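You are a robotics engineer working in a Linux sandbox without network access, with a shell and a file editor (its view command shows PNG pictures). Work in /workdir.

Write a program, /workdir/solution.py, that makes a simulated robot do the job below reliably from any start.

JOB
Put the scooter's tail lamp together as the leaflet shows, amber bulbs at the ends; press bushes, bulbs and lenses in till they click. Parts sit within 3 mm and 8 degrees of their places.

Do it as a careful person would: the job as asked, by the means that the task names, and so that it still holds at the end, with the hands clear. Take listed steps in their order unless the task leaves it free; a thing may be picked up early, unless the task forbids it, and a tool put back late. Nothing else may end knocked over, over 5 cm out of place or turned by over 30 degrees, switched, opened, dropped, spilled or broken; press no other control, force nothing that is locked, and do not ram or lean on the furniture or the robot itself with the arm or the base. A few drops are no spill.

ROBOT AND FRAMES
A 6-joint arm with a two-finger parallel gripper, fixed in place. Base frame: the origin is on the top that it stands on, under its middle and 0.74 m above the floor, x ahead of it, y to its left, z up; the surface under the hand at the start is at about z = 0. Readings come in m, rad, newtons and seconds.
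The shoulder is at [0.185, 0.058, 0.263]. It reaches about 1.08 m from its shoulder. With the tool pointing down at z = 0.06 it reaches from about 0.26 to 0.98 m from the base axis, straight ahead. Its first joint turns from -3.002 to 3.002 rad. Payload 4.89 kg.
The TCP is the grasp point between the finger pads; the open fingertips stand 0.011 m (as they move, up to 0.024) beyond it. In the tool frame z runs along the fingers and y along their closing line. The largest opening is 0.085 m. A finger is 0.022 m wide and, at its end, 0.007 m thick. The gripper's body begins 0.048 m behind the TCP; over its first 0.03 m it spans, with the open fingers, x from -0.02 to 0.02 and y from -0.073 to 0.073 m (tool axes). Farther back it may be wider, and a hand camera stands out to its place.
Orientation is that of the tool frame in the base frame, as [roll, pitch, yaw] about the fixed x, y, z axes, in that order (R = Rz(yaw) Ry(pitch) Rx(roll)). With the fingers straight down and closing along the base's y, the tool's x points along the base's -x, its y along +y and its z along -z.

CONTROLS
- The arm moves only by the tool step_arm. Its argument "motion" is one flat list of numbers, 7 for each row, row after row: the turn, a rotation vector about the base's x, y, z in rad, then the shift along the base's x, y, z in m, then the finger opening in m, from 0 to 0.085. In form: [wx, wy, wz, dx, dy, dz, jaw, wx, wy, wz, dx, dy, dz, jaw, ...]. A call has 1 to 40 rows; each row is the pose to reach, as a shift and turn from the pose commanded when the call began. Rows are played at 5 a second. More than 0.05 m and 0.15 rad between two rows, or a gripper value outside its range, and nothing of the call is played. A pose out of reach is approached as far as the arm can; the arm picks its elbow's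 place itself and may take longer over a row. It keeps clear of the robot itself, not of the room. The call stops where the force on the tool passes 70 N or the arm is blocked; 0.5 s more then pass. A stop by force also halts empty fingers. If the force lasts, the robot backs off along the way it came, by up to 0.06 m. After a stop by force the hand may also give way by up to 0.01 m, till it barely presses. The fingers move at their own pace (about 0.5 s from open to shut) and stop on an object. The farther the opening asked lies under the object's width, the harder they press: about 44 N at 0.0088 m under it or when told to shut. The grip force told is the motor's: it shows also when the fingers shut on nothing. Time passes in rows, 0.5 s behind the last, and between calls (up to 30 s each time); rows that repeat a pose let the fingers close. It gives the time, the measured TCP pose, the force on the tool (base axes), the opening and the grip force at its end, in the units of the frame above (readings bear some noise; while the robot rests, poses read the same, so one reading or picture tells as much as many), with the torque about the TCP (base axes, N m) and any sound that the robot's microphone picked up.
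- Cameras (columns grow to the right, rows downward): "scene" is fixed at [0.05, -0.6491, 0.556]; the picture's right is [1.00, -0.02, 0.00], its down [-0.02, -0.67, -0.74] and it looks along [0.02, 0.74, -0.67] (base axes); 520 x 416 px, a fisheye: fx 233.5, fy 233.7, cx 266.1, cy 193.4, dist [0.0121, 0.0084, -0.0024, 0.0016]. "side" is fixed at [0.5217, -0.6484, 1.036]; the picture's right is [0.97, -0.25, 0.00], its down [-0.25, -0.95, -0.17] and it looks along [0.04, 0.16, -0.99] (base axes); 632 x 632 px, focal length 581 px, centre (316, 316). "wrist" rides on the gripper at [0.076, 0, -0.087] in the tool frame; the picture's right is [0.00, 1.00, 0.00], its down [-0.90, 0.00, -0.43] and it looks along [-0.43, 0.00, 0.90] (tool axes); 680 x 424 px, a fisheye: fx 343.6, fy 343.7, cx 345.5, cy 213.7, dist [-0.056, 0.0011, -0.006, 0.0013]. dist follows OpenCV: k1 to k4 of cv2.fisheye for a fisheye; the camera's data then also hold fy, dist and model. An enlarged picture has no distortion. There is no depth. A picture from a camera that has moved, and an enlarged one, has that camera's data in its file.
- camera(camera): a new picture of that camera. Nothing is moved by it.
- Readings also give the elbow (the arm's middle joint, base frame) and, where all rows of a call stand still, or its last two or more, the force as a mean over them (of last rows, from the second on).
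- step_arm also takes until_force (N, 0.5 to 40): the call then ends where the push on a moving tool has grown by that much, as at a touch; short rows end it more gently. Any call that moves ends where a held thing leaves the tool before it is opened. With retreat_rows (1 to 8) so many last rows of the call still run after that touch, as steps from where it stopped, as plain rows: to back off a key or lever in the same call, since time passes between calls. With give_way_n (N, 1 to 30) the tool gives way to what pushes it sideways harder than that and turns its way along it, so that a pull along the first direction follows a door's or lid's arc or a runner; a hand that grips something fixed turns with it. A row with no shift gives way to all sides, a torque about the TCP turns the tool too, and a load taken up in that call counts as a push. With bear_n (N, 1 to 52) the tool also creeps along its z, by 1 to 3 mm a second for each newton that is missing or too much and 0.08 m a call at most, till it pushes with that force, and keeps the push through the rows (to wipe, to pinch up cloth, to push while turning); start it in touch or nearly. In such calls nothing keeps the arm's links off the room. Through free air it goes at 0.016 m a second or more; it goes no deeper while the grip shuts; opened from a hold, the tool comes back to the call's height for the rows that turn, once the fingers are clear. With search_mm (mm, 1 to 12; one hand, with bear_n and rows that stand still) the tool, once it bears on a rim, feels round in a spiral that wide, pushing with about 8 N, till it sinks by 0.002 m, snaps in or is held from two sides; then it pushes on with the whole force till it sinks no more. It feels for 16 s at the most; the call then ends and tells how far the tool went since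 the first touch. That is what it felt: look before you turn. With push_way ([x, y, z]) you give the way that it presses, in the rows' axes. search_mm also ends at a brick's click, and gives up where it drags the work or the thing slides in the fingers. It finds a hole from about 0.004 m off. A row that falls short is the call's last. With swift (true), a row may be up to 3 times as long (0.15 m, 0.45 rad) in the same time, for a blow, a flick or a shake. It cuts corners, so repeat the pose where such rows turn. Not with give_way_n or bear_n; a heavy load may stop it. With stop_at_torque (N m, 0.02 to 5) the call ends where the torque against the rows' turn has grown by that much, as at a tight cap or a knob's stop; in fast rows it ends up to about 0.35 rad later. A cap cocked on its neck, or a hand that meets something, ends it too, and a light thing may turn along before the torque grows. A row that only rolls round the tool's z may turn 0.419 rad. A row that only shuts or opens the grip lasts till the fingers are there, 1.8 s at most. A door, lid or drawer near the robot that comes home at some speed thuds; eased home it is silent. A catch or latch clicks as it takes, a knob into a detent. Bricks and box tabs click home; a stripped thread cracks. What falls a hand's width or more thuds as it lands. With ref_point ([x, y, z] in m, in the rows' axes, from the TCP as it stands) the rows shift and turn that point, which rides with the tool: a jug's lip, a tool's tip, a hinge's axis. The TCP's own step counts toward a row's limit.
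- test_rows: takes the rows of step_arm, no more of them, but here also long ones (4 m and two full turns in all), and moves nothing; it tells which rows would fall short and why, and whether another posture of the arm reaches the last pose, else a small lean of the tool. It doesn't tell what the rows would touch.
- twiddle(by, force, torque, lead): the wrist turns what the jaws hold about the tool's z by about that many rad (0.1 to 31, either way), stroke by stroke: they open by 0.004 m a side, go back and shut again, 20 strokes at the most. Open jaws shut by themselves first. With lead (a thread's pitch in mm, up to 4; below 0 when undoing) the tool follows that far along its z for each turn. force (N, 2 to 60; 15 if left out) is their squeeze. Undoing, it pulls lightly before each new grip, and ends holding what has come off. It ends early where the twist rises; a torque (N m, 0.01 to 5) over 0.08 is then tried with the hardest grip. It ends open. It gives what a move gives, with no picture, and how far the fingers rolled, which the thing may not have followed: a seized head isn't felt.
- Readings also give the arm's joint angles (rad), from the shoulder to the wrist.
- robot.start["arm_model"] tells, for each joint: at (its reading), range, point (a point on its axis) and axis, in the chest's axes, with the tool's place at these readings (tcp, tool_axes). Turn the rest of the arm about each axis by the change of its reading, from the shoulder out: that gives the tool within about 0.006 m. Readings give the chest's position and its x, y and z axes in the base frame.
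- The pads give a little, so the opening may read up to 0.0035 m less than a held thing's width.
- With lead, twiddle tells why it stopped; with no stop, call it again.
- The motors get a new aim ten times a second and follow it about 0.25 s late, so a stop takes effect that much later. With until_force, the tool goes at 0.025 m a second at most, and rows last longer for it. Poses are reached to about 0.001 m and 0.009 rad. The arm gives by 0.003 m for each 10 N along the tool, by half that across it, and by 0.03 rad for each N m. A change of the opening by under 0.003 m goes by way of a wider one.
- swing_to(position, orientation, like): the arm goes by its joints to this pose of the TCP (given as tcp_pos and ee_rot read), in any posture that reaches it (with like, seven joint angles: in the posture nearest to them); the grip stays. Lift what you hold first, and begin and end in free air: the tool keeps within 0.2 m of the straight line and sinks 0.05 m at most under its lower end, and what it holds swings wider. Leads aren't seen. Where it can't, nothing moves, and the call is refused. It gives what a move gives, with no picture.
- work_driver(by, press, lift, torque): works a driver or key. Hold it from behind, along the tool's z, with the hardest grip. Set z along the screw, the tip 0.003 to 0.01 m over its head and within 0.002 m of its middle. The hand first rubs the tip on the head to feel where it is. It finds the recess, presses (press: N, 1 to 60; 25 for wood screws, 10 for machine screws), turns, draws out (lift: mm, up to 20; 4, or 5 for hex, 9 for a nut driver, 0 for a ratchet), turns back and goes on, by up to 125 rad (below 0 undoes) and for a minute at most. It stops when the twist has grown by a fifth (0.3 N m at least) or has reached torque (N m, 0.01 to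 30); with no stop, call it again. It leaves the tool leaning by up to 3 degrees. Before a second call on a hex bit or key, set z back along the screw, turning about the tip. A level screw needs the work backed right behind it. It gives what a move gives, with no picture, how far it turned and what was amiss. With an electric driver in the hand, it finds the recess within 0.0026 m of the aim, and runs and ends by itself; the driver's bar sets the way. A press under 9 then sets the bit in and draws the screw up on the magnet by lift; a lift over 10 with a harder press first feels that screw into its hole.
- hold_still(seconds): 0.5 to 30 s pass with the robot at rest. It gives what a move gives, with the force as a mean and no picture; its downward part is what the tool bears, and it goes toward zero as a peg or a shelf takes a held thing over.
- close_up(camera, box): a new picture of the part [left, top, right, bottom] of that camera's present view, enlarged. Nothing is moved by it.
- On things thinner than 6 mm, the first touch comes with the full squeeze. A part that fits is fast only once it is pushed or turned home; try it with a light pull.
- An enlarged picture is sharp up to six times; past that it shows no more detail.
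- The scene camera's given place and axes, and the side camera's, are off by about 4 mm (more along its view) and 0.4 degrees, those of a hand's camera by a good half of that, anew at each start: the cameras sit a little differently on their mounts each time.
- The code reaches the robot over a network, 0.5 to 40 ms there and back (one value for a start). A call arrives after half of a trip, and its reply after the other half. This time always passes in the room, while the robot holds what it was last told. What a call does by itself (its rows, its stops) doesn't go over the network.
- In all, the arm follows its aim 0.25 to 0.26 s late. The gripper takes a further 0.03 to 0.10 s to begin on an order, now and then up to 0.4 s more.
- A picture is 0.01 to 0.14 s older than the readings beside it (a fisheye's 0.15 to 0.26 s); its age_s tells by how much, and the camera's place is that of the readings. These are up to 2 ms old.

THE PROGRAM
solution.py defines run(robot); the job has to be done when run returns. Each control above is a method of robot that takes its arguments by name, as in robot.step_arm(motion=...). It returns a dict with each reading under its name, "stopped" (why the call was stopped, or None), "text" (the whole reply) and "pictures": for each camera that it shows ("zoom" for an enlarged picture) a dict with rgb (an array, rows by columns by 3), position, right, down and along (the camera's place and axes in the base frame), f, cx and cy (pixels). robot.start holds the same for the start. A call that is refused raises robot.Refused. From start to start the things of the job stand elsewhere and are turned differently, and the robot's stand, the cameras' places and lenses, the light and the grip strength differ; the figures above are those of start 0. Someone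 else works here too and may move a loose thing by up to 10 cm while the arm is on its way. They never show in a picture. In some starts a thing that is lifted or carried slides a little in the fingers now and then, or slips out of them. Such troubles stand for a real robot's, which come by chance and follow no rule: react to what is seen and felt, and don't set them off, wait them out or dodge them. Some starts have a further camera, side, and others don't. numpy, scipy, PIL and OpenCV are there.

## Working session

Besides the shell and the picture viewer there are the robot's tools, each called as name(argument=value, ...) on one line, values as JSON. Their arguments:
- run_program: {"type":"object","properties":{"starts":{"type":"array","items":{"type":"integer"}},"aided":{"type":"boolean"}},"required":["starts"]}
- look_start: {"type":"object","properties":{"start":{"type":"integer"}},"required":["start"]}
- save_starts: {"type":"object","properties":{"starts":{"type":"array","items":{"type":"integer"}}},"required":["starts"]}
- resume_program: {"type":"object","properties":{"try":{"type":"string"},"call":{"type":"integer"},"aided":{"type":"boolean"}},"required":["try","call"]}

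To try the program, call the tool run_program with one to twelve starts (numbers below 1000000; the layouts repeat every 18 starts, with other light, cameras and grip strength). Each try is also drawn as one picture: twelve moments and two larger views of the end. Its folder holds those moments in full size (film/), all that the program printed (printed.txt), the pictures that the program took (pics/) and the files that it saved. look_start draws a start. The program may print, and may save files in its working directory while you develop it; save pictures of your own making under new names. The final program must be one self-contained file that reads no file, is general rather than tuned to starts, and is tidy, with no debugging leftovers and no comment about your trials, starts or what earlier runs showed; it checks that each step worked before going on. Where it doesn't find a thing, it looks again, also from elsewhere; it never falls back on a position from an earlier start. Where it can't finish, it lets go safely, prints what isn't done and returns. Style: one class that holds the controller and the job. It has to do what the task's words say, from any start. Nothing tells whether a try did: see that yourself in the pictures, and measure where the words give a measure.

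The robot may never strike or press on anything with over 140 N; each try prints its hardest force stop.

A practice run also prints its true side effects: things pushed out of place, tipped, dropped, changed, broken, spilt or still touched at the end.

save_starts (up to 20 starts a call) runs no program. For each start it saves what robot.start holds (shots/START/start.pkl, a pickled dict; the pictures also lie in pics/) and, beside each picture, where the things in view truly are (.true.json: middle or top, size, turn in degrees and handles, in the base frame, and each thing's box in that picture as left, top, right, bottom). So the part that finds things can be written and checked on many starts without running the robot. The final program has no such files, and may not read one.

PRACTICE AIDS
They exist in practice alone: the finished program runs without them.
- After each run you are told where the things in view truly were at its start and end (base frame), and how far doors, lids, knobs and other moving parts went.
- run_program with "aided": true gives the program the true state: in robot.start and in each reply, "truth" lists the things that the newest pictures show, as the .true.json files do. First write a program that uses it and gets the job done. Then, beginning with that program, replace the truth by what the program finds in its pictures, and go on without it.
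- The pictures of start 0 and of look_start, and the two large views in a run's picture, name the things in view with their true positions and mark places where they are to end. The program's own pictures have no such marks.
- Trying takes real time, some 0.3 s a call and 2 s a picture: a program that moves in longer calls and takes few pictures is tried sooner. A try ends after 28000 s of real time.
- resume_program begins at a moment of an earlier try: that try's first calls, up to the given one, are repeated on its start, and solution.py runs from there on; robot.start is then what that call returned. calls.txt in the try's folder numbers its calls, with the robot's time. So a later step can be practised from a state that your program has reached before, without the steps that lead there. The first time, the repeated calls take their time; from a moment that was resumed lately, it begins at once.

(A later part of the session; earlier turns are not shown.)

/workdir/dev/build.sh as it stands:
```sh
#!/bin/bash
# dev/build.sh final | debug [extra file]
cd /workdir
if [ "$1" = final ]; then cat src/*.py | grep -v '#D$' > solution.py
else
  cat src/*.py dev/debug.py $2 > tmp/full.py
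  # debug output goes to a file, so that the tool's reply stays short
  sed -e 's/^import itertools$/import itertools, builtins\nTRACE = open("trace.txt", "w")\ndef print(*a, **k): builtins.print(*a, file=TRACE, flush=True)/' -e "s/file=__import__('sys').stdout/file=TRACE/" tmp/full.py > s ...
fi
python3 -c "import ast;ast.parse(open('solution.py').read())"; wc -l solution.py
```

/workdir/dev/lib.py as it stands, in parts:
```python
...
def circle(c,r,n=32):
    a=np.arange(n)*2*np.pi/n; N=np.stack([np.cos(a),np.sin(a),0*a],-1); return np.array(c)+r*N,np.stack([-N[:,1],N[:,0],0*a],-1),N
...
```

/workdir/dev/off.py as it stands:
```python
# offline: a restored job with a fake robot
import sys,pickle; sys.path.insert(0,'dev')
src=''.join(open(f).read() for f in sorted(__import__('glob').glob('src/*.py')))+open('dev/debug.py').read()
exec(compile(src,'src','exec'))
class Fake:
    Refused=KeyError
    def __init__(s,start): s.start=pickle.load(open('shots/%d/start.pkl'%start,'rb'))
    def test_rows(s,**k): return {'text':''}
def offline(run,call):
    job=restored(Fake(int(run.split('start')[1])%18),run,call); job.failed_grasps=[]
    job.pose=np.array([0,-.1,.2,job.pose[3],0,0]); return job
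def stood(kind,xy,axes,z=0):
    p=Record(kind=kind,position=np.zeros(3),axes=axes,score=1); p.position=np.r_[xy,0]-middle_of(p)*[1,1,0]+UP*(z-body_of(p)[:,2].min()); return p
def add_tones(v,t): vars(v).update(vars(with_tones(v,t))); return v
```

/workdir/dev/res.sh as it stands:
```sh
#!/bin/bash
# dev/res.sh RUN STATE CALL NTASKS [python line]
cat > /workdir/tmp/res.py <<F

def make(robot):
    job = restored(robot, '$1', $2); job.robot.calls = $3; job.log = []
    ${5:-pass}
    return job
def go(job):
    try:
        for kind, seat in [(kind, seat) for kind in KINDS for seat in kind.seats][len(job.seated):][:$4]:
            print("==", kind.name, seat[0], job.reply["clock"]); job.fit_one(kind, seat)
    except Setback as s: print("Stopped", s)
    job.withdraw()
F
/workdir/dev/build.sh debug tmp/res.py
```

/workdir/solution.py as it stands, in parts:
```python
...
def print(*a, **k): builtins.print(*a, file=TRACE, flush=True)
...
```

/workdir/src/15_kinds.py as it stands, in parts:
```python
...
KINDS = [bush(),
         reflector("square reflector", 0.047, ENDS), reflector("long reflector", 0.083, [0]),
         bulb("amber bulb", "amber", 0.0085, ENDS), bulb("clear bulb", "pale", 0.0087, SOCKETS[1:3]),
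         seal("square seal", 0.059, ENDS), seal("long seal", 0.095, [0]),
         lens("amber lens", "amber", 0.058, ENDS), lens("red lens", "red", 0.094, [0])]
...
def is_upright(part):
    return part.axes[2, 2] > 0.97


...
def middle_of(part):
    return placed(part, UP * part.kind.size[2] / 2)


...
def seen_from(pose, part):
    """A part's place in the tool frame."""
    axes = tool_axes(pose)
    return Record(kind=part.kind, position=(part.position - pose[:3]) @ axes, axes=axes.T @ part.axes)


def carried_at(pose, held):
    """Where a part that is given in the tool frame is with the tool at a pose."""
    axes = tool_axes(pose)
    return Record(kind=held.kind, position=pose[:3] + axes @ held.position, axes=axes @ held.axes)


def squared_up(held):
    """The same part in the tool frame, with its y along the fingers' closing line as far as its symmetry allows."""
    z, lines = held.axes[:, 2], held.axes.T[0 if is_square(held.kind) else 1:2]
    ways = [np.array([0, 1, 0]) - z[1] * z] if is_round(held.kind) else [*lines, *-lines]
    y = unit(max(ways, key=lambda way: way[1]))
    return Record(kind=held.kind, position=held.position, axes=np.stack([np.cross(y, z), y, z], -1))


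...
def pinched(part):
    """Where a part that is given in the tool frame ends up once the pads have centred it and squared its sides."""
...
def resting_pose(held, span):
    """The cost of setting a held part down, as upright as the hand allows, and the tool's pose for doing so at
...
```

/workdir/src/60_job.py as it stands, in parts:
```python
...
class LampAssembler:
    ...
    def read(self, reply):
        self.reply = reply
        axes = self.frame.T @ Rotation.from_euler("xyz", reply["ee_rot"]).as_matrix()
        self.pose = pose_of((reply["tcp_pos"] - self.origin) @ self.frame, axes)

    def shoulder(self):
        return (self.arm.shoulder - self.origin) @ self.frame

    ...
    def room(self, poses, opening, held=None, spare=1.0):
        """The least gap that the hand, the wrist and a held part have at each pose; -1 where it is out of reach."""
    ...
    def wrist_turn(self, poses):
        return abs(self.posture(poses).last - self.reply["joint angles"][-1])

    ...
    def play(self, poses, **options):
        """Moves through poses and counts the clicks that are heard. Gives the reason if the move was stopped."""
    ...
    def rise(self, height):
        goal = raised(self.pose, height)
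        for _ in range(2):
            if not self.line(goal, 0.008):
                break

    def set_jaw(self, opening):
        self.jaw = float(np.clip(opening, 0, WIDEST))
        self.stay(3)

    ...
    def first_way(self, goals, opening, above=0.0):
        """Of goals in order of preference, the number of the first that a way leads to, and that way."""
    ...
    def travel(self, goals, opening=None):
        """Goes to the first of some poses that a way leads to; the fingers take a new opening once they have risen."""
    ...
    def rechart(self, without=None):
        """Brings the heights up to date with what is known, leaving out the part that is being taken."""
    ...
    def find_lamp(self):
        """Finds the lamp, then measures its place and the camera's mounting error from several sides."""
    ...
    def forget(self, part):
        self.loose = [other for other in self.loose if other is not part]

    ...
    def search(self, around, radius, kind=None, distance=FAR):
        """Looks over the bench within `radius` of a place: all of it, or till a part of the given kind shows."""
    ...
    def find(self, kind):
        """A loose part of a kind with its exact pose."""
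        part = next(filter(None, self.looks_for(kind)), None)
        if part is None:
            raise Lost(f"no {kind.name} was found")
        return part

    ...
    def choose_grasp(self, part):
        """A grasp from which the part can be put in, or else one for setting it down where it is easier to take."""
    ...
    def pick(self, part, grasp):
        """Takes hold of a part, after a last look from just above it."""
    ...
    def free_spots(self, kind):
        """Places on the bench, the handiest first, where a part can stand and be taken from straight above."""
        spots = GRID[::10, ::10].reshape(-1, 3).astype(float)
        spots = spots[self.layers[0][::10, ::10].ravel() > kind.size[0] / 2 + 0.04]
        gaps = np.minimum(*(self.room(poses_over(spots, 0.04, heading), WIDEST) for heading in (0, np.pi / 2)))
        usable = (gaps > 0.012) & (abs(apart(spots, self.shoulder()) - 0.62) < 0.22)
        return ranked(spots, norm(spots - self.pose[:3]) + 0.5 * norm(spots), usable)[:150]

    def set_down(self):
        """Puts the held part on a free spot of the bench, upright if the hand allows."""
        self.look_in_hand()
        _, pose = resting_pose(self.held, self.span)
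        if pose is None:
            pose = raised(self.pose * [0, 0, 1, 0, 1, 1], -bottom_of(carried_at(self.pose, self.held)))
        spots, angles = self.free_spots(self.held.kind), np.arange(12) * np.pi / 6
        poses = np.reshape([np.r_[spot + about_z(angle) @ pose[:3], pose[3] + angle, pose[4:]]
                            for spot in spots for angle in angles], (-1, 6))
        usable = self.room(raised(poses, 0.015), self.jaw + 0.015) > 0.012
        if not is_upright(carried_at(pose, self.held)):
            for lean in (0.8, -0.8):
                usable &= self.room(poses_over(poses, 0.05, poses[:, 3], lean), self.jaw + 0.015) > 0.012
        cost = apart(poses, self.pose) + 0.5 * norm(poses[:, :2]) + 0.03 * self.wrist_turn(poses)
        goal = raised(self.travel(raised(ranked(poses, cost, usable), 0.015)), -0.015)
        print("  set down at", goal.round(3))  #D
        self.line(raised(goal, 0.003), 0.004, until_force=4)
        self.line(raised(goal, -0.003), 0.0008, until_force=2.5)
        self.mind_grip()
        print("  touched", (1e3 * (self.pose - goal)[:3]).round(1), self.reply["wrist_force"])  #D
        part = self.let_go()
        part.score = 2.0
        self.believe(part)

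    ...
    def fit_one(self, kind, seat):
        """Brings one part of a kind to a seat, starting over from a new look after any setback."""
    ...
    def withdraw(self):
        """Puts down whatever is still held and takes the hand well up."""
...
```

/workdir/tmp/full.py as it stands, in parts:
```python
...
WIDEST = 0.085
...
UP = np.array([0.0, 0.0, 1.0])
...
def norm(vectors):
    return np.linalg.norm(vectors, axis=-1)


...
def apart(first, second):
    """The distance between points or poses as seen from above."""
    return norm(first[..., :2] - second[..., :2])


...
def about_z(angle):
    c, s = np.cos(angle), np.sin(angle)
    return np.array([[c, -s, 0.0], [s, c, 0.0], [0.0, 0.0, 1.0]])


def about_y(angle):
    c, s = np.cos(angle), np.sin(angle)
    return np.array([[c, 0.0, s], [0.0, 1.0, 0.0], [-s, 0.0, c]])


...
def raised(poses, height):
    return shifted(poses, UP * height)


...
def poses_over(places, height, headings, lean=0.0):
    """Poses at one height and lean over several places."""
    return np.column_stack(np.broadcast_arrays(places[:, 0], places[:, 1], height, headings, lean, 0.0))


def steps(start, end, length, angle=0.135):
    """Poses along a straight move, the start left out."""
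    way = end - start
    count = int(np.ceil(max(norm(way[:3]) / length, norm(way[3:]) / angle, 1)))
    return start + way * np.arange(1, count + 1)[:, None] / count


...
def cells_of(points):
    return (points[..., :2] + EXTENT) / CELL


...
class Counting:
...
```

resume_program(try="041_start91", call=285, aided=true)

```text
start 91: the program ran to its end; ended at 428 s after 83 calls; force stops 0; side effects: none; picture: runs/043_start91/film.png
truly, at the start (base frame, m): square reflector middle [0.287, -0.229, 0.012], turned -104.0 degrees; square grey seal middle [0.526, -0.081, 0.011], turned -73.0 degrees; long reflector middle [0.456, -0.192, 0.012], turned 137.0 degrees; long grey seal middle [0.708, -0.246, 0.011], turned -50.0 degrees; square reflector middle [0.431, -0.273, 0.012], turned 120.0 degrees; square grey seal middle [0.608, -0.171, 0.011], turned -45.0 degrees; amber lens middle [0.635, -0.632, 0.014], turned -48.0 degrees; amber flasher bulb middle [0.537, -0.458, 0.017], turned 155.0 degrees; red lens middle [0.806, -0.517, 0.014], turned -49.0 degrees; clear stop bulb middle [0.691, -0.534, 0.017], turned 61.0 degrees; clear stop bulb middle [0.449, -0.389, 0.017], turned 162.0 degrees; amber lens middle [0.757, -0.599, 0.014], turned -16.0 degrees; amber flasher bulb middle [0.658, -0.573, 0.017], turned -76.0 degrees; blue mounting bush middle [0.864, -0.486, 0.009], turned -35.0 degrees; blue mounting bush middle [0.596, -0.526, 0.009], turned 79.0 degrees; black pickup middle [0.437, -0.015, 0.014], turned -37.0 degrees
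truly, at the end (base frame, m): square reflector middle [0.706, -0.426, 0.032], turned -46.0 degrees; square grey seal middle [0.526, -0.081, 0.011], turned -73.0 degrees; long reflector middle [0.596, -0.458, 0.029], turned 134.0 degrees; long grey seal middle [0.708, -0.246, 0.011], turned -50.0 degrees; square reflector middle [0.592, -0.311, 0.032], turned -135.0 degrees; square grey seal middle [0.613, -0.167, 0.011], turned -45.0 degrees; amber lens middle [0.635, -0.632, 0.014], turned -48.0 degrees; amber flasher bulb middle [0.537, -0.458, 0.017], turned 155.0 degrees; red lens middle [0.842, -0.558, 0.014], turned -49.0 degrees; clear stop bulb middle [0.691, -0.534, 0.017], turned 61.0 degrees; clear stop bulb middle [0.449, -0.389, 0.017], turned 162.0 degrees; amber lens middle [0.757, -0.599, 0.014], turned -16.0 degrees; amber flasher bulb middle [0.658, -0.573, 0.017], turned -76.0 degrees; blue mounting bush middle [0.726, -0.379, 0.024], turned -76.0 degrees; blue mounting bush middle [0.639, -0.292, 0.024], turned 154.0 degrees; bulb holder block middle [0.579, -0.44, 0.009], turned -45.0 degrees
```

```bash
cd /workdir; cat runs/043_start91/trace.txt | cut -c1-220
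```

```text
== long reflector 0 341.8
   (call 285)
   examined [0, 1] [-158.9   38.9   16.6] z [ 0.09  0.01 -1.  ] [0.97 0.82]  err [-0.1 -0.3  1.5] tilt 176
  grasp  [-0.156  0.034  0.03  -0.772 -0.698  0.095] 0.06 9.76
   pregrasp [2] [-158.8   38.7   16.6] z [ 0.09  0.01 -1.  ] [0.94] moved [ 0.1 -0.3  0. ] err [-0.  -0.6  1.5] tilt 176
  grip [ 0.1 -0.2  0.3] 0.047 41.8 held [-4.6  0.  13.7]
   inhand 3 | 0.82 [ 0.4  0.2 -0. ] [0. 0. 0.] | 0.82 [0.3 0.2 0.1] [0.  1.5 0. ] err [-0.4 -0.4  0.4] tilt 175
long reflector: there is no clear way; trying again
   inhand 4 | 0.88 [-0.7 -0.  -0. ] [-0.  0. -0.] | 0.89 [-0.8 -0.   0.1] [-0.   1.3 -0. ] err [-1.1 -0.1  0.6] tilt 137
long reflector: there is no clear way; trying again
   inhand 5 | 0.86 [ 0.1 -0.2  0. ] [ 0.  0. -0.] | 0.89 [-0.1 -0.3  0.3] [-0.   1.4 -0.1] err [ 0.  -0.3  1.5] tilt 137
long reflector: there is no clear way; trying again
   inhand 6 | 0.85 [-0.1  0.2 -0. ] [-0.  0.  0.] | 0.88 [-0.4  0.2  0.6] [0.  1.9 0.1] err [ 0.1 -0.5  0.9] tilt 137
long reflector: there is no clear way; trying again
   inhand 7 | 0.85 [ 0.1 -0.3  0. ] [-0.  0. -0.] | 0.88 [ 0.  -0.4  0.3] [-0.   1.4 -0.1] err [0.  0.5 0.9] tilt 137
long reflector: there is no clear way; trying again
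   inhand 8 | 0.88 [ 0.1 -0.1  0. ] [-0.  0. -0.] | 0.87 [-0.  -0.1  0.4] [-0.   1.5 -0. ] err [-0.1  0.1  0.9] tilt 137
long reflector: there is no clear way; trying again
   inhand 9 | 0.88 [ 0.   0.1 -0. ] [-0.  0.  0.] | 0.89 [-0.1  0.1  0.2] [-0.   1.3  0. ] err [-0.2 -0.1  0.7] tilt 137
long reflector: there is no clear way; trying again
   inhand 10 | 0.87 [-0.3 -0.2 -0. ] [-0.  0. -0.] | 0.88 [-0.4 -0.3  0.1] [-0.   1.7 -0.1] err [-0.2  0.3  0.7] tilt 137
long reflector: there is no clear way; trying again
   inhand 11 | 0.83 [ 0.   0.3 -0. ] [-0.  0.  0.] | 0.88 [-0.3  0.4  0.6] [0.  2.6 0.1] err [-0.1 -0.4  0.3] tilt 137
long reflector: there is no clear way; trying again
   inhand 12 | 0.87 [-0.   0.1 -0. ] [-0.  0.  0.] | 0.89 [-0.1  0.1  0.1] [0.  1.7 0. ] err [-0.1 -0.1  1.3] tilt 137
long reflector: there is no clear way; trying again
   inhand 13 | 0.87 [-0.3 -0.  -0. ] [-0.  0. -0.] | 0.89 [-0.3 -0.   0.1] [-0.   1.5  0. ] err [0.  0.1 1.1] tilt 137
long reflector: there is no clear way; trying again
   inhand 14 | 0.88 [ 0.2  0.  -0. ] [0. 0. 0.] | 0.89 [0.1 0.  0. ] [0.  1.5 0. ] err [0.4 0.4 1.2] tilt 137
long reflector: there is no clear way; trying again
   inhand 15 | 0.88 [-0. -0. -0.] [ 0.  0. -0.] | 0.89 [-0. -0.  0.] [ 0.   1.5 -0. ] err [0.2 0.3 1.2] tilt 137
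long reflector: there is no clear way; trying again
   inhand 16 | 0.88 [ 0.  -0.1  0. ] [ 0.  0. -0.] | 0.89 [-0.1 -0.1  0.3] [-0.   1.5 -0. ] err [0.1 0.4 1.1] tilt 137
long reflector: there is no clear way; trying again
   inhand 17 | 0.87 [ 0.2 -0.1 -0. ] [-0.  0. -0.] | 0.88 [ 0.2 -0.1  0.1] [-0.   1.6 -0. ] err [ 0.8 -0.3  1.2] tilt 137
long reflector: there is no clear way; trying again
Stopped the long reflector could not be put in
   inhand 18 | 0.86 [-0.1  0.   0. ] [-0.  0.  0.] | 0.89 [-0.3  0.   0.5] [-0.   1.7  0. ] err [ 0.3 -0.2  1.4] tilt 137
CPU 10 s, 60 moves, 19 pictures ['241220', '181920']
```

View /workdir/runs/043_start91/film.png

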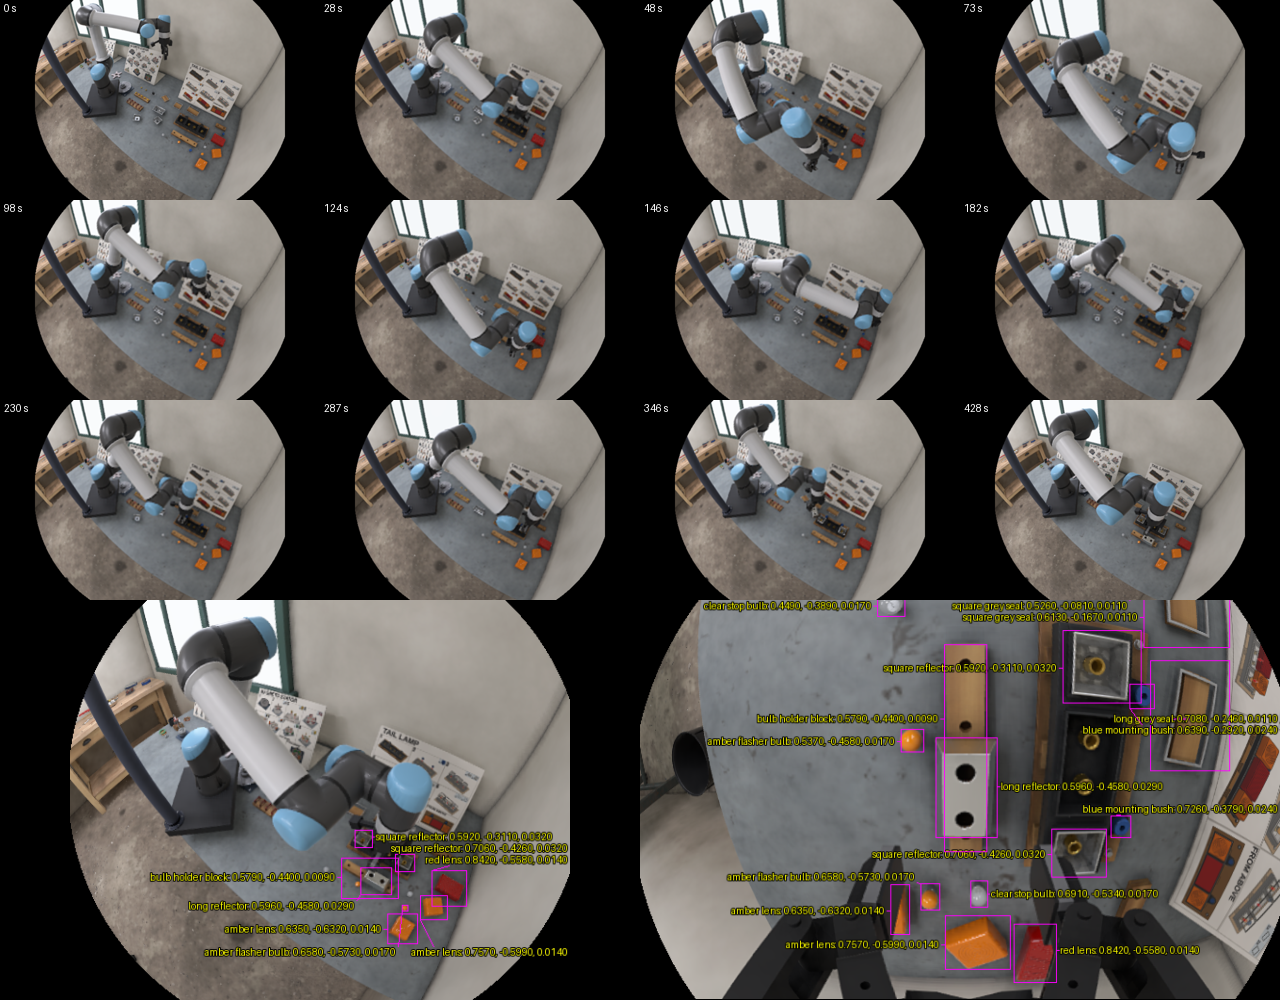

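```bash
cd /workdir; cat > dev/t36.py <<'F'
exec(open('dev/off.py').read())
job=offline('041_start91',260)
k=KINDS[2]; job.loose=[p for p in job.loose if p.kind is not k]
part=stood(k,[-.159,.039],about_z(-.772)@about_y(np.pi-.09)); job.loose.append(part); job.rechart()
g=job.choose_grasp(part); print(g)
job.forget(part); job.rechart(); job.pose=raised(g.pose,.012); job.span=g.span; job.jaw=.039; job.held=squared_up(pinched(seen_from(g.pose,part)))
c,pose=resting_pose(job.held,job.span); print(c,pose)
spots=job.free_spots(k); print(len(spots),spots[:5])
for r in (.08,.07,.06,.05): print(r,(job.layers[0][::10,::10].ravel()>r).sum())
angles=np.arange(12)*np.pi/6
poses = np.reshape([np.r_[spot + about_z(angle) @ pose[:3], pose[3] + angle, pose[4:]] for spot in spots for angle in angles], (-1, 6))
u=job.room(raised(poses, 0.015), job.jaw + 0.015) > 0.012; print(u.sum())
for lean in (.8,-.8):
    u&=job.room(poses_over(poses, 0.05, poses[:, 3], lean), job.jaw + 0.015) > 0.012; print(u.sum())
im=np.clip(job.layers[0]/.1,0,1)*255; im=np.dstack([im]*3).astype(np.uint8); im[job.layers[0]<=0]=(0,0,160)
for s in spots: cv2.circle(im,tuple(np.int32(cells_of(s))),2,(0,200,0),-1)
cv2.circle(im,tuple(np.int32(cells_of(job.shoulder()))),6,(255,0,0),-1)
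cv2.imwrite('tmp/a.png',im[::-1])
F
OMP_NUM_THREADS=1 python3 dev/t36.py
```

```text
namespace(pose=array([-0.16479292,  0.04463973,  0.02745866,  2.36959265, -0.9       ,  0.        ]), span=0.047, opening=0.06, cost=np.float64(9.345201406619381))
5.131592653587308 [-0.00163829  0.          0.04363123  0.          0.93159265  0.        ]
22 [[-0.219      -0.139       0.        ]
 [-0.23899999 -0.139       0.        ]
 [-0.219      -0.15899999  0.        ]
 [-0.259      -0.139       0.        ]
 [-0.23899999 -0.15899999  0.        ]]
0.08 153
0.07 201
0.06 285
0.05 362
60
60
0
```

View /workdir/tmp/a.png

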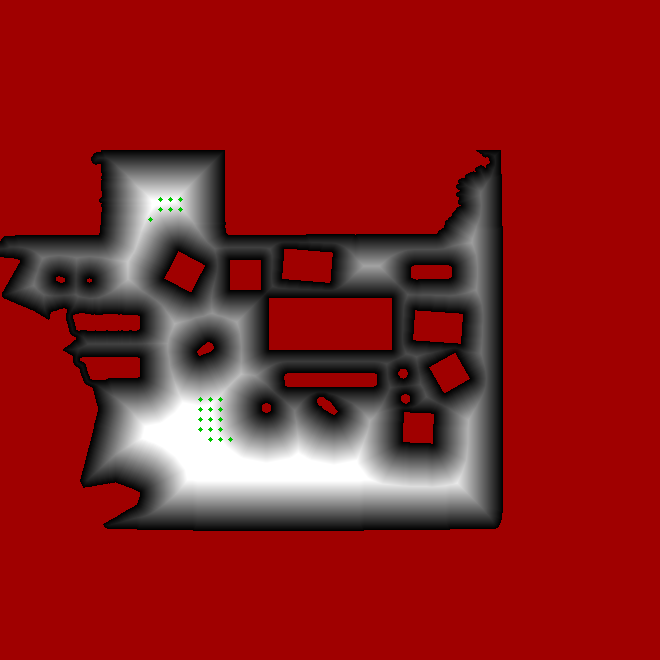

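```bash
cd /workdir; python3 - <<'F'
p='src/60_job.py'; s=open(p).read()
s=s.replace('''        gaps = np.minimum(*(self.room(poses_over(spots, 0.04, heading), WIDEST) for heading in (0, np.pi / 2)))
        usable = (gaps > 0.012) & (abs(apart(spots, self.shoulder()) - 0.62) < 0.22)
''','''        ways = sum(self.room(poses_over(spots, 0.04, quarter * np.pi / 2), WIDEST) > 0.012 for quarter in range(4))
        usable = (ways >= 3) & (abs(apart(spots, self.shoulder()) - 0.62) < 0.22)
''')
s=s.replace('''        if not is_upright(carried_at(pose, self.held)):
            for lean in (0.8, -0.8):
                usable &= self.room(poses_over(poses, 0.05, poses[:, 3], lean), self.jaw + 0.015) > 0.012
        cost = apart(poses, self.pose) + 0.5 * norm(poses[:, :2]) + 0.03 * self.wrist_turn(poses)
''','''        cost = apart(poses, self.pose) + 0.5 * norm(poses[:, :2]) + 0.03 * self.wrist_turn(poses)
        for lean in () if is_upright(carried_at(pose, self.held)) else (0.8, -0.8):
            cost += self.room(poses_over(poses, 0.05, poses[:, 3], lean), self.jaw + 0.015) < 0.012
''')
open(p,'w').write(s)
F
OMP_NUM_THREADS=1 python3 dev/t36.py | tail -5
dev/res.sh 041_start91 260 285 1 "job.dropped_at = np.array([-.14,.02,.05]); job.loose = [p for p in job.loose if p.kind is not KINDS[2]]; job.loose.append(Record(kind=KINDS[2], position=np.array([-.15,.03,0]), axes=np.eye(3), score=1))"
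```

```text
0.06 285
0.05 362
58
58
0
1809 solution.py
```

resume_program(try="041_start91", call=285, aided=true)

```text
start 91: the program ran to its end; ended at 415 s after 64 calls; force stops 0; side effects: none; picture: runs/044_start91/film.png
truly, at the start (base frame, m): square reflector middle [0.287, -0.229, 0.012], turned -104.0 degrees; square grey seal middle [0.526, -0.081, 0.011], turned -73.0 degrees; long reflector middle [0.456, -0.192, 0.012], turned 137.0 degrees; long grey seal middle [0.708, -0.246, 0.011], turned -50.0 degrees; square reflector middle [0.431, -0.273, 0.012], turned 120.0 degrees; square grey seal middle [0.608, -0.171, 0.011], turned -45.0 degrees; amber lens middle [0.635, -0.632, 0.014], turned -48.0 degrees; amber flasher bulb middle [0.537, -0.458, 0.017], turned 155.0 degrees; red lens middle [0.806, -0.517, 0.014], turned -49.0 degrees; clear stop bulb middle [0.691, -0.534, 0.017], turned 61.0 degrees; clear stop bulb middle [0.449, -0.389, 0.017], turned 162.0 degrees; amber lens middle [0.757, -0.599, 0.014], turned -16.0 degrees; amber flasher bulb middle [0.658, -0.573, 0.017], turned -76.0 degrees; blue mounting bush middle [0.864, -0.486, 0.009], turned -35.0 degrees; blue mounting bush middle [0.596, -0.526, 0.009], turned 79.0 degrees; black pickup middle [0.437, -0.015, 0.014], turned -37.0 degrees
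truly, at the end (base frame, m): square reflector middle [0.706, -0.426, 0.032], turned -46.0 degrees; square grey seal middle [0.526, -0.081, 0.011], turned -73.0 degrees; long reflector middle [0.65, -0.369, 0.032], turned -45.0 degrees; long grey seal middle [0.708, -0.246, 0.011], turned -50.0 degrees; square reflector middle [0.592, -0.311, 0.032], turned -135.0 degrees; square grey seal middle [0.613, -0.167, 0.011], turned -45.0 degrees; amber lens middle [0.635, -0.632, 0.014], turned -48.0 degrees; amber flasher bulb middle [0.537, -0.458, 0.017], turned 155.0 degrees; red lens middle [0.842, -0.558, 0.014], turned -49.0 degrees; clear stop bulb middle [0.691, -0.534, 0.017], turned 61.0 degrees; clear stop bulb middle [0.449, -0.389, 0.017], turned 162.0 degrees; amber lens middle [0.757, -0.599, 0.014], turned -16.0 degrees; amber flasher bulb middle [0.658, -0.573, 0.017], turned -76.0 degrees; blue mounting bush middle [0.726, -0.379, 0.024], turned -76.0 degrees; blue mounting bush middle [0.639, -0.292, 0.024], turned 154.0 degrees; bulb holder block middle [0.579, -0.44, 0.009], turned -45.0 degrees
```

```bash
cd /workdir; cat runs/044_start91/trace.txt | cut -c1-220 | head -50
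```

```text
== long reflector 0 341.8
   (call 285)
   examined [0, 1] [-158.9   38.9   16.6] z [ 0.09  0.01 -1.  ] [0.97 0.83]  err [-0.1 -0.3  1.5] tilt 176
  grasp  [-0.156  0.035  0.03  -0.774 -0.698  0.092] 0.06 9.71
   pregrasp [2] [-158.8   38.9   16.6] z [ 0.09  0.01 -1.  ] [0.94] moved [ 0.1 -0.   0. ] err [-0.  -0.3  1.5] tilt 176
  grip [ 0.3 -0.4 -0.6] 0.0469 41.9 held [-3.8  0.  13.2]
   inhand 3 | 0.82 [ 0.3  0.1 -0. ] [-0.  0.  0.] | 0.83 [0.2 0.2 0.2] [-0.   1.7  0.1] err [-0.4 -0.3  0.8] tilt 175
  set down at [-0.22  -0.138  0.043  5.236  0.983 -0.   ]
  touched [ 1.4 -0.6  1.9] [-0.3, -0.2, 1.0]
   examined [4, 5] [-227.3 -123.    12.1] z [-0. -0.  1.] [0.99 0.99]  err [-0.  -0.2  0. ] tilt 0
  grasp  [-0.227 -0.123  0.034 -1.062 -0.     0.   ] 0.06 0.02
   pregrasp [6] [-227.3 -123.3   12.1] z [-0. -0.  1.] [0.98] moved [ 0.  -0.3  0. ] err [ 0.  -0.6  0. ] tilt 0
  grip [ 0.4 -0.4  0.5] 0.047 42.1 held [ 0.6  0.  22.2]
   inhand 7 | 0.84 [-0.7 -0.  -0. ] [-0. -0.  0.] | 0.89 [-0.4 -0.1 -0.6] [0.  0.1 0.1] err [-0.6 -0.1  0.4] tilt 0
  lowered to [ 0.1 -0.3  3.2] [0.1, 0.4, -0.7]
   seat [8, 9] [-0.1  0.2 32.4] z [ 0. -0.  1.] [0.99 1.  ] moved [-0.1  0.2  0.4] err [-0.5 -0.3  0.3] tilt 0
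CPU 7 s, 42 moves, 10 pictures ['244496', '184208']
```

```bash
cd /workdir; cat > dev/flip.py <<'F'

import random
class Flipping(Debugged):
    def flip(self, kind):
        dice = random.Random(hash((round(float(self.origin[0]), 3), len(self.seated), SEED)))
        self.kind_now, self.last_seen, self.failed_grasps = kind, None, []
        for _ in range(3):
            try:
                part = self.find(kind); self.rechart(without=part)
                grasps = sorted(self.grasps(part, [-0.9, -0.785, -0.7], kind.size[1]), key=lambda g: g.cost + 3 * g.pose[4])
                if not grasps: print('  no flip grasp'); return
                grasp = grasps[self.first_way(np.array([raised(g.pose, 0.002) for g in grasps]), 0.06, 0.045)[0]]
                self.pick(part, grasp)
                poses = np.array([[dice.uniform(-.2, .2), dice.uniform(-.14, .12), z, dice.uniform(-3.14, 3.14), 1.5, 0] for z in (0.075, .09, .1) for _ in range(400)])
                poses = poses[(abs(poses[:, 0]) > .135) | (abs(poses[:, 1]) > .06)]
                self.travel(poses[self.room(raised(poses, -0.008), 0.06, self.held) > 0.008])
                print('  FLIPPED', kind.name, self.pose.round(3))
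                self.last_seen = self.dropped_at = middle_of(carried_at(self.pose, self.held)); self.held = None
                self.set_jaw(0.065); self.rise(0.1)
                self.play(steps(self.pose, np.r_[self.pose[:2], 0.25, self.pose[3], 0, 0], 0.02))
                return
            except Setback as s:
                print('  flip failed', s)
                if self.held: self.set_down()
    def looks_for(self, kind):
        if getattr(self, 'astray', None) is not None: self.last_seen, self.astray = self.astray, None
        yield from super().looks_for(kind)
SEED = 1
def make(robot): return Flipping(Counting(robot))
def go(job):
    job.find_lamp(); job.search(np.zeros(3), 0.42)
    job.seated = [Record(kind=KINDS[0], position=np.array(s), axes=np.eye(3)) for s in KINDS[0].seats][:0]
    for kind, seat in [(kind, seat) for kind in KINDS for seat in kind.seats if kind.family == 'reflector']:
        print("==", kind.name, seat[0], job.reply["clock"]); job.flip(kind); job.astray = job.last_seen
        try: job.fit_one(kind, seat)
        except Setback as s: print('  GAVE UP', s); job.withdraw()
    job.withdraw()
F
dev/build.sh debug dev/flip.py
```

```text
1835 solution.py
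```

run_program(starts=[0,1,2,3,4,5], aided=true)

```text
start 0: the program ran to its end; ended at 446 s after 418 calls; force stops 0; side effects: none; picture: runs/045_start0/film.png
truly, at the start (base frame, m): square reflector middle [0.46, -0.466, 0.012], turned -14.0 degrees; square grey seal middle [0.505, -0.056, 0.011], turned -14.0 degrees; long reflector middle [0.393, -0.214, 0.012], turned -109.0 degrees; long grey seal middle [0.68, -0.22, 0.011], turned -36.0 degrees; square reflector middle [0.351, -0.344, 0.012], turned 4.0 degrees; square grey seal middle [0.554, -0.138, 0.011], turned -43.0 degrees; amber lens middle [0.683, -0.668, 0.014], turned -165.0 degrees; amber flasher bulb middle [0.496, -0.203, 0.017], turned -151.0 degrees; red lens middle [0.739, -0.507, 0.014], turned -34.0 degrees; clear stop bulb middle [0.625, -0.426, 0.017], turned -146.0 degrees; clear stop bulb middle [0.443, -0.293, 0.017], turned -49.0 degrees; amber lens middle [0.562, -0.583, 0.014], turned -76.0 degrees; amber flasher bulb middle [0.542, -0.429, 0.023], turned -49.0 degrees; blue mounting bush middle [0.806, -0.317, 0.009], turned 121.0 degrees; blue mounting bush middle [0.822, -0.498, 0.009], turned -174.0 degrees; bulb holder block middle [0.526, -0.41, 0.009], turned -49.0 degrees
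truly, at the end (base frame, m): square reflector middle [0.557, -0.276, 0.032], turned -45.0 degrees; square grey seal middle [0.505, -0.056, 0.011], turned -14.0 degrees; long reflector middle [0.614, -0.334, 0.032], turned 135.0 degrees; long grey seal middle [0.68, -0.22, 0.011], turned -36.0 degrees; square reflector middle [0.671, -0.39, 0.032], turned -45.0 degrees; square grey seal middle [0.554, -0.138, 0.011], turned -43.0 degrees; amber lens middle [0.683, -0.668, 0.014], turned -165.0 degrees; amber flasher bulb middle [0.496, -0.203, 0.017], turned -151.0 degrees; red lens middle [0.739, -0.507, 0.014], turned -34.0 degrees; clear stop bulb middle [0.625, -0.426, 0.017], turned -146.0 degrees; clear stop bulb middle [0.443, -0.293, 0.017], turned -49.0 degrees; amber lens middle [0.562, -0.583, 0.014], turned -76.0 degrees; amber flasher bulb middle [0.542, -0.429, 0.023], turned -49.0 degrees; blue mounting bush middle [0.806, -0.317, 0.009], turned 121.0 degrees; blue mounting bush middle [0.822, -0.498, 0.009], turned -174.0 degrees; bulb holder block middle [0.526, -0.41, 0.009], turned -49.0 degrees

start 1: the program ran to its end; ended at 462 s after 424 calls; force stops 0; side effects: none; picture: runs/045_start1/film.png
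truly, at the start (base frame, m): square reflector middle [0.287, -0.229, 0.012], turned -104.0 degrees; square grey seal middle [0.526, -0.081, 0.011], turned -73.0 degrees; long reflector middle [0.456, -0.192, 0.012], turned 137.0 degrees; long grey seal middle [0.708, -0.246, 0.011], turned -50.0 degrees; square reflector middle [0.431, -0.273, 0.012], turned 120.0 degrees; square grey seal middle [0.608, -0.171, 0.011], turned -45.0 degrees; amber lens middle [0.635, -0.632, 0.014], turned -48.0 degrees; amber flasher bulb middle [0.537, -0.458, 0.017], turned 155.0 degrees; red lens middle [0.806, -0.517, 0.014], turned -49.0 degrees; clear stop bulb middle [0.691, -0.534, 0.017], turned 61.0 degrees; clear stop bulb middle [0.449, -0.389, 0.017], turned 162.0 degrees; amber lens middle [0.757, -0.599, 0.014], turned -16.0 degrees; amber flasher bulb middle [0.658, -0.573, 0.017], turned -76.0 degrees; blue mounting bush middle [0.864, -0.486, 0.009], turned -35.0 degrees; blue mounting bush middle [0.596, -0.526, 0.009], turned 79.0 degrees; bulb holder block middle [0.579, -0.44, 0.009], turned -45.0 degrees
truly, at the end (base frame, m): square reflector middle [0.592, -0.311, 0.032], turned -135.0 degrees; square grey seal middle [0.526, -0.081, 0.011], turned -73.0 degrees; long reflector middle [0.649, -0.369, 0.032], turned 135.0 degrees; long grey seal middle [0.708, -0.246, 0.011], turned -50.0 degrees; square reflector middle [0.707, -0.426, 0.032], turned 135.0 degrees; square grey seal middle [0.608, -0.171, 0.011], turned -45.0 degrees; amber lens middle [0.635, -0.632, 0.014], turned -48.0 degrees; amber flasher bulb middle [0.537, -0.458, 0.017], turned 155.0 degrees; red lens middle [0.806, -0.517, 0.014], turned -49.0 degrees; clear stop bulb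 middle [0.691, -0.534, 0.017], turned 61.0 degrees; clear stop bulb middle [0.449, -0.389, 0.017], turned 162.0 degrees; amber lens middle [0.757, -0.599, 0.014], turned -16.0 degrees; amber flasher bulb middle [0.658, -0.573, 0.017], turned -76.0 degrees; blue mounting bush middle [0.864, -0.486, 0.009], turned -35.0 degrees; blue mounting bush middle [0.596, -0.526, 0.009], turned 79.0 degrees; bulb holder block middle [0.579, -0.44, 0.009], turned -45.0 degrees

start 2: the program ran to its end; ended at 457 s after 428 calls; force stops 0; side effects: none; picture: runs/045_start2/film.png
truly, at the start (base frame, m): square reflector middle [0.47, -0.273, 0.012], turned 45.0 degrees; square grey seal middle [0.544, -0.074, 0.011], turned -63.0 degrees; long reflector middle [0.389, -0.46, 0.012], turned -133.0 degrees; long grey seal middle [0.751, -0.229, 0.011], turned -46.0 degrees; square reflector middle [0.369, -0.25, 0.012], turned 135.0 degrees; square grey seal middle [0.626, -0.149, 0.011], turned -16.0 degrees; amber lens middle [0.511, -0.476, 0.014], turned 59.0 degrees; amber flasher bulb middle [0.661, -0.418, 0.023], turned -48.0 degrees; red lens middle [0.897, -0.502, 0.014], turned -45.0 degrees; clear stop bulb middle [0.735, -0.555, 0.017], turned 151.0 degrees; clear stop bulb middle [0.558, -0.371, 0.017], turned 75.0 degrees; amber lens middle [0.737, -0.638, 0.014], turned 128.0 degrees; amber flasher bulb middle [0.694, -0.455, 0.023], turned -48.0 degrees; blue mounting bush middle [0.806, -0.519, 0.009], turned -119.0 degrees; blue mounting bush middle [0.987, -0.443, 0.009], turned -66.0 degrees; black pickup middle [0.472, 0.02, 0.014], turned -37.0 degrees
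truly, at the end (base frame, m): square reflector middle [0.628, -0.276, 0.032], turned -45.0 degrees; square grey seal middle [0.544, -0.074, 0.011], turned -63.0 degrees; long reflector middle [0.685, -0.334, 0.032], turned 135.0 degrees; long grey seal middle [0.751, -0.229, 0.011], turned -46.0 degrees; square reflector middle [0.742, -0.391, 0.032], turned 135.0 degrees; square grey seal middle [0.626, -0.149, 0.011], turned -16.0 degrees; amber lens middle [0.511, -0.476, 0.014], turned 59.0 degrees; amber flasher bulb middle [0.661, -0.418, 0.023], turned -48.0 degrees; red lens middle [0.897, -0.502, 0.014], turned -45.0 degrees; clear stop bulb middle [0.735, -0.555, 0.017], turned 151.0 degrees; clear stop bulb middle [0.558, -0.371, 0.017], turned 75.0 degrees; amber lens middle [0.737, -0.638, 0.014], turned 128.0 degrees; amber flasher bulb middle [0.694, -0.455, 0.023], turned -48.0 degrees; blue mounting bush middle [0.806, -0.519, 0.009], turned -119.0 degrees; blue mounting bush middle [0.987, -0.443, 0.009], turned -66.0 degrees; bulb holder block middle [0.677, -0.436, 0.009], turned -48.0 degrees

start 3: the program ran to its end; ended at 458 s after 435 calls; force stops 0; side effects: none; picture: runs/045_start3/film.png
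truly, at the start (base frame, m): square reflector middle [0.504, -0.141, 0.012], turned -148.0 degrees; square grey seal middle [0.439, -0.084, 0.011], turned -77.0 degrees; long reflector middle [0.441, -0.209, 0.012], turned 46.0 degrees; long grey seal middle [0.747, -0.229, 0.011], turned -43.0 degrees; square reflector middle [0.336, -0.212, 0.012], turned 25.0 degrees; square grey seal middle [0.621, -0.09, 0.011], turned -70.0 degrees; amber lens middle [0.727, -0.455, 0.014], turned -53.0 degrees; amber flasher bulb middle [0.499, -0.259, 0.017], turned 166.0 degrees; red lens middle [0.855, -0.485, 0.014], turned 162.0 degrees; clear stop bulb middle [0.618, -0.5, 0.017], turned -16.0 degrees; clear stop bulb middle [0.463, -0.359, 0.017], turned 38.0 degrees; amber lens middle [0.534, -0.621, 0.014], turned 154.0 degrees; amber flasher bulb middle [0.552, -0.479, 0.017], turned -92.0 degrees; blue mounting bush middle [0.579, -0.428, 0.009], turned -67.0 degrees; blue mounting bush middle [0.824, -0.389, 0.009], turned 32.0 degrees; black pickup middle [0.437, 0.055, 0.014], turned -37.0 degrees
truly, at the end (base frame, m): square reflector middle [0.592, -0.241, 0.032], turned 135.0 degrees; square grey seal middle [0.439, -0.084, 0.011], turned -77.0 degrees; long reflector middle [0.649, -0.298, 0.032], turned -45.0 degrees; long grey seal middle [0.747, -0.229, 0.011], turned -43.0 degrees; square reflector middle [0.707, -0.355, 0.032], turned -45.0 degrees; square grey seal middle [0.621, -0.09, 0.011], turned -70.0 degrees; amber lens middle [0.727, -0.455, 0.014], turned -53.0 degrees; amber flasher bulb middle [0.499, -0.259, 0.017], turned 166.0 degrees; red lens middle [0.855, -0.485, 0.014], turned 162.0 degrees; clear stop bulb middle [0.618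, -0.5, 0.017], turned -16.0 degrees; clear stop bulb middle [0.463, -0.359, 0.017], turned 38.0 degrees; amber lens middle [0.534, -0.621, 0.014], turned 154.0 degrees; amber flasher bulb middle [0.552, -0.479, 0.017], turned -92.0 degrees; blue mounting bush middle [0.579, -0.428, 0.009], turned -67.0 degrees; blue mounting bush middle [0.824, -0.389, 0.009], turned 32.0 degrees; bulb holder block middle [0.579, -0.369, 0.009], turned -45.0 degrees

start 4: the program ran to its end; ended at 385 s after 349 calls; force stops 0; side effects: none; picture: runs/045_start4/film.png
truly, at the start (base frame, m): square reflector middle [0.452, -0.371, 0.012], turned -29.0 degrees; square grey seal middle [0.518, -0.106, 0.011], turned -76.0 degrees; long reflector middle [0.424, -0.239, 0.012], turned 95.0 degrees; long grey seal middle [0.699, -0.254, 0.011], turned -42.0 degrees; square reflector middle [0.634, 0.029, 0.012], turned 77.0 degrees; square grey seal middle [0.633, -0.183, 0.011], turned -47.0 degrees; amber lens middle [0.693, -0.542, 0.014], turned 53.0 degrees; amber flasher bulb middle [0.583, -0.417, 0.023], turned -50.0 degrees; red lens middle [0.813, -0.484, 0.014], turned -139.0 degrees; clear stop bulb middle [0.452, -0.553, 0.017], turned 58.0 degrees; clear stop bulb middle [0.506, -0.478, 0.017], turned -141.0 degrees; amber lens middle [0.756, -0.634, 0.014], turned -66.0 degrees; amber flasher bulb middle [0.548, -0.46, 0.017], turned -130.0 degrees; blue mounting bush middle [0.758, -0.317, 0.009], turned 41.0 degrees; blue mounting bush middle [0.81, -0.321, 0.009], turned 137.0 degrees; bulb holder block middle [0.599, -0.436, 0.009], turned -50.0 degrees
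truly, at the end (base frame, m): square reflector middle [0.592, -0.311, 0.032], turned -135.0 degrees; square grey seal middle [0.518, -0.106, 0.011], turned -76.0 degrees; long reflector middle [0.649, -0.369, 0.032], turned 135.0 degrees; long grey seal middle [0.699, -0.254, 0.011], turned -42.0 degrees; square reflector middle [0.707, -0.427, 0.032], turned 45.0 degrees; square grey seal middle [0.633, -0.183, 0.011], turned -47.0 degrees; amber lens middle [0.693, -0.542, 0.014], turned 53.0 degrees; amber flasher bulb middle [0.583, -0.417, 0.023], turned -50.0 degrees; red lens middle [0.813, -0.484, 0.014], turned -139.0 degrees; clear stop bulb middle [0.452, -0.553, 0.017], turned 58.0 degrees; clear stop bulb middle [0.506, -0.478, 0.017], turned -141.0 degrees; amber lens middle [0.756, -0.634, 0.014], turned -66.0 degrees; amber flasher bulb middle [0.548, -0.46, 0.017], turned -130.0 degrees; blue mounting bush middle [0.758, -0.317, 0.009], turned 41.0 degrees; blue mounting bush middle [0.81, -0.321, 0.009], turned 137.0 degrees; bulb holder block middle [0.599, -0.436, 0.009], turned -50.0 degrees

start 5: the program ran to its end; ended at 458 s after 428 calls; force stops 0; side effects: none; picture: runs/045_start5/film.png
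truly, at the start (base frame, m): square reflector middle [0.509, -0.384, 0.012], turned 32.0 degrees; square grey seal middle [0.623, -0.106, 0.011], turned -28.0 degrees; long reflector middle [0.576, -0.256, 0.012], turned 35.0 degrees; long grey seal middle [0.825, -0.246, 0.011], turned -45.0 degrees; square reflector middle [0.418, -0.421, 0.012], turned -112.0 degrees; square grey seal middle [0.697, -0.15, 0.011], turned -47.0 degrees; amber lens middle [0.589, -0.485, 0.014], turned -131.0 degrees; amber flasher bulb middle [0.67, -0.384, 0.023], turned -59.0 degrees; red lens middle [0.878, -0.479, 0.014], turned -129.0 degrees; clear stop bulb middle [0.654, -0.536, 0.017], turned -71.0 degrees; clear stop bulb middle [0.596, -0.321, 0.017], turned -11.0 degrees; amber lens middle [0.846, -0.667, 0.014], turned 108.0 degrees; amber flasher bulb middle [0.696, -0.426, 0.023], turned -59.0 degrees; blue mounting bush middle [0.855, -0.427, 0.009], turned 44.0 degrees; blue mounting bush middle [0.929, -0.331, 0.009], turned 18.0 degrees; red pole washer middle [0.426, -0.11, 0.019], turned -45.0 degrees
truly, at the end (base frame, m): square reflector middle [0.698, -0.276, 0.032], turned -45.0 degrees; square grey seal middle [0.623, -0.106, 0.011], turned -28.0 degrees; long reflector middle [0.755, -0.334, 0.032], turned -45.0 degrees; long grey seal middle [0.825, -0.246, 0.011], turned -45.0 degrees; square reflector middle [0.813, -0.391, 0.032], turned 135.0 degrees; square grey seal middle [0.697, -0.15, 0.011], turned -47.0 degrees; amber lens middle [0.589, -0.485, 0.014], turned -131.0 degrees; amber flasher bulb middle [0.67, -0.384, 0.023], turned -59.0 degrees; red lens middle [0.878, -0.479, 0.014], turned -129.0 degrees; clear stop bulb middle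 [0.654, -0.536, 0.017], turned -71.0 degrees; clear stop bulb middle [0.596, -0.321, 0.017], turned -11.0 degrees; amber lens middle [0.846, -0.667, 0.014], turned 108.0 degrees; amber flasher bulb middle [0.696, -0.426, 0.023], turned -59.0 degrees; blue mounting bush middle [0.855, -0.427, 0.009], turned 44.0 degrees; blue mounting bush middle [0.929, -0.331, 0.009], turned 18.0 degrees; bulb holder block middle [0.683, -0.405, 0.009], turned -59.0 degrees
```

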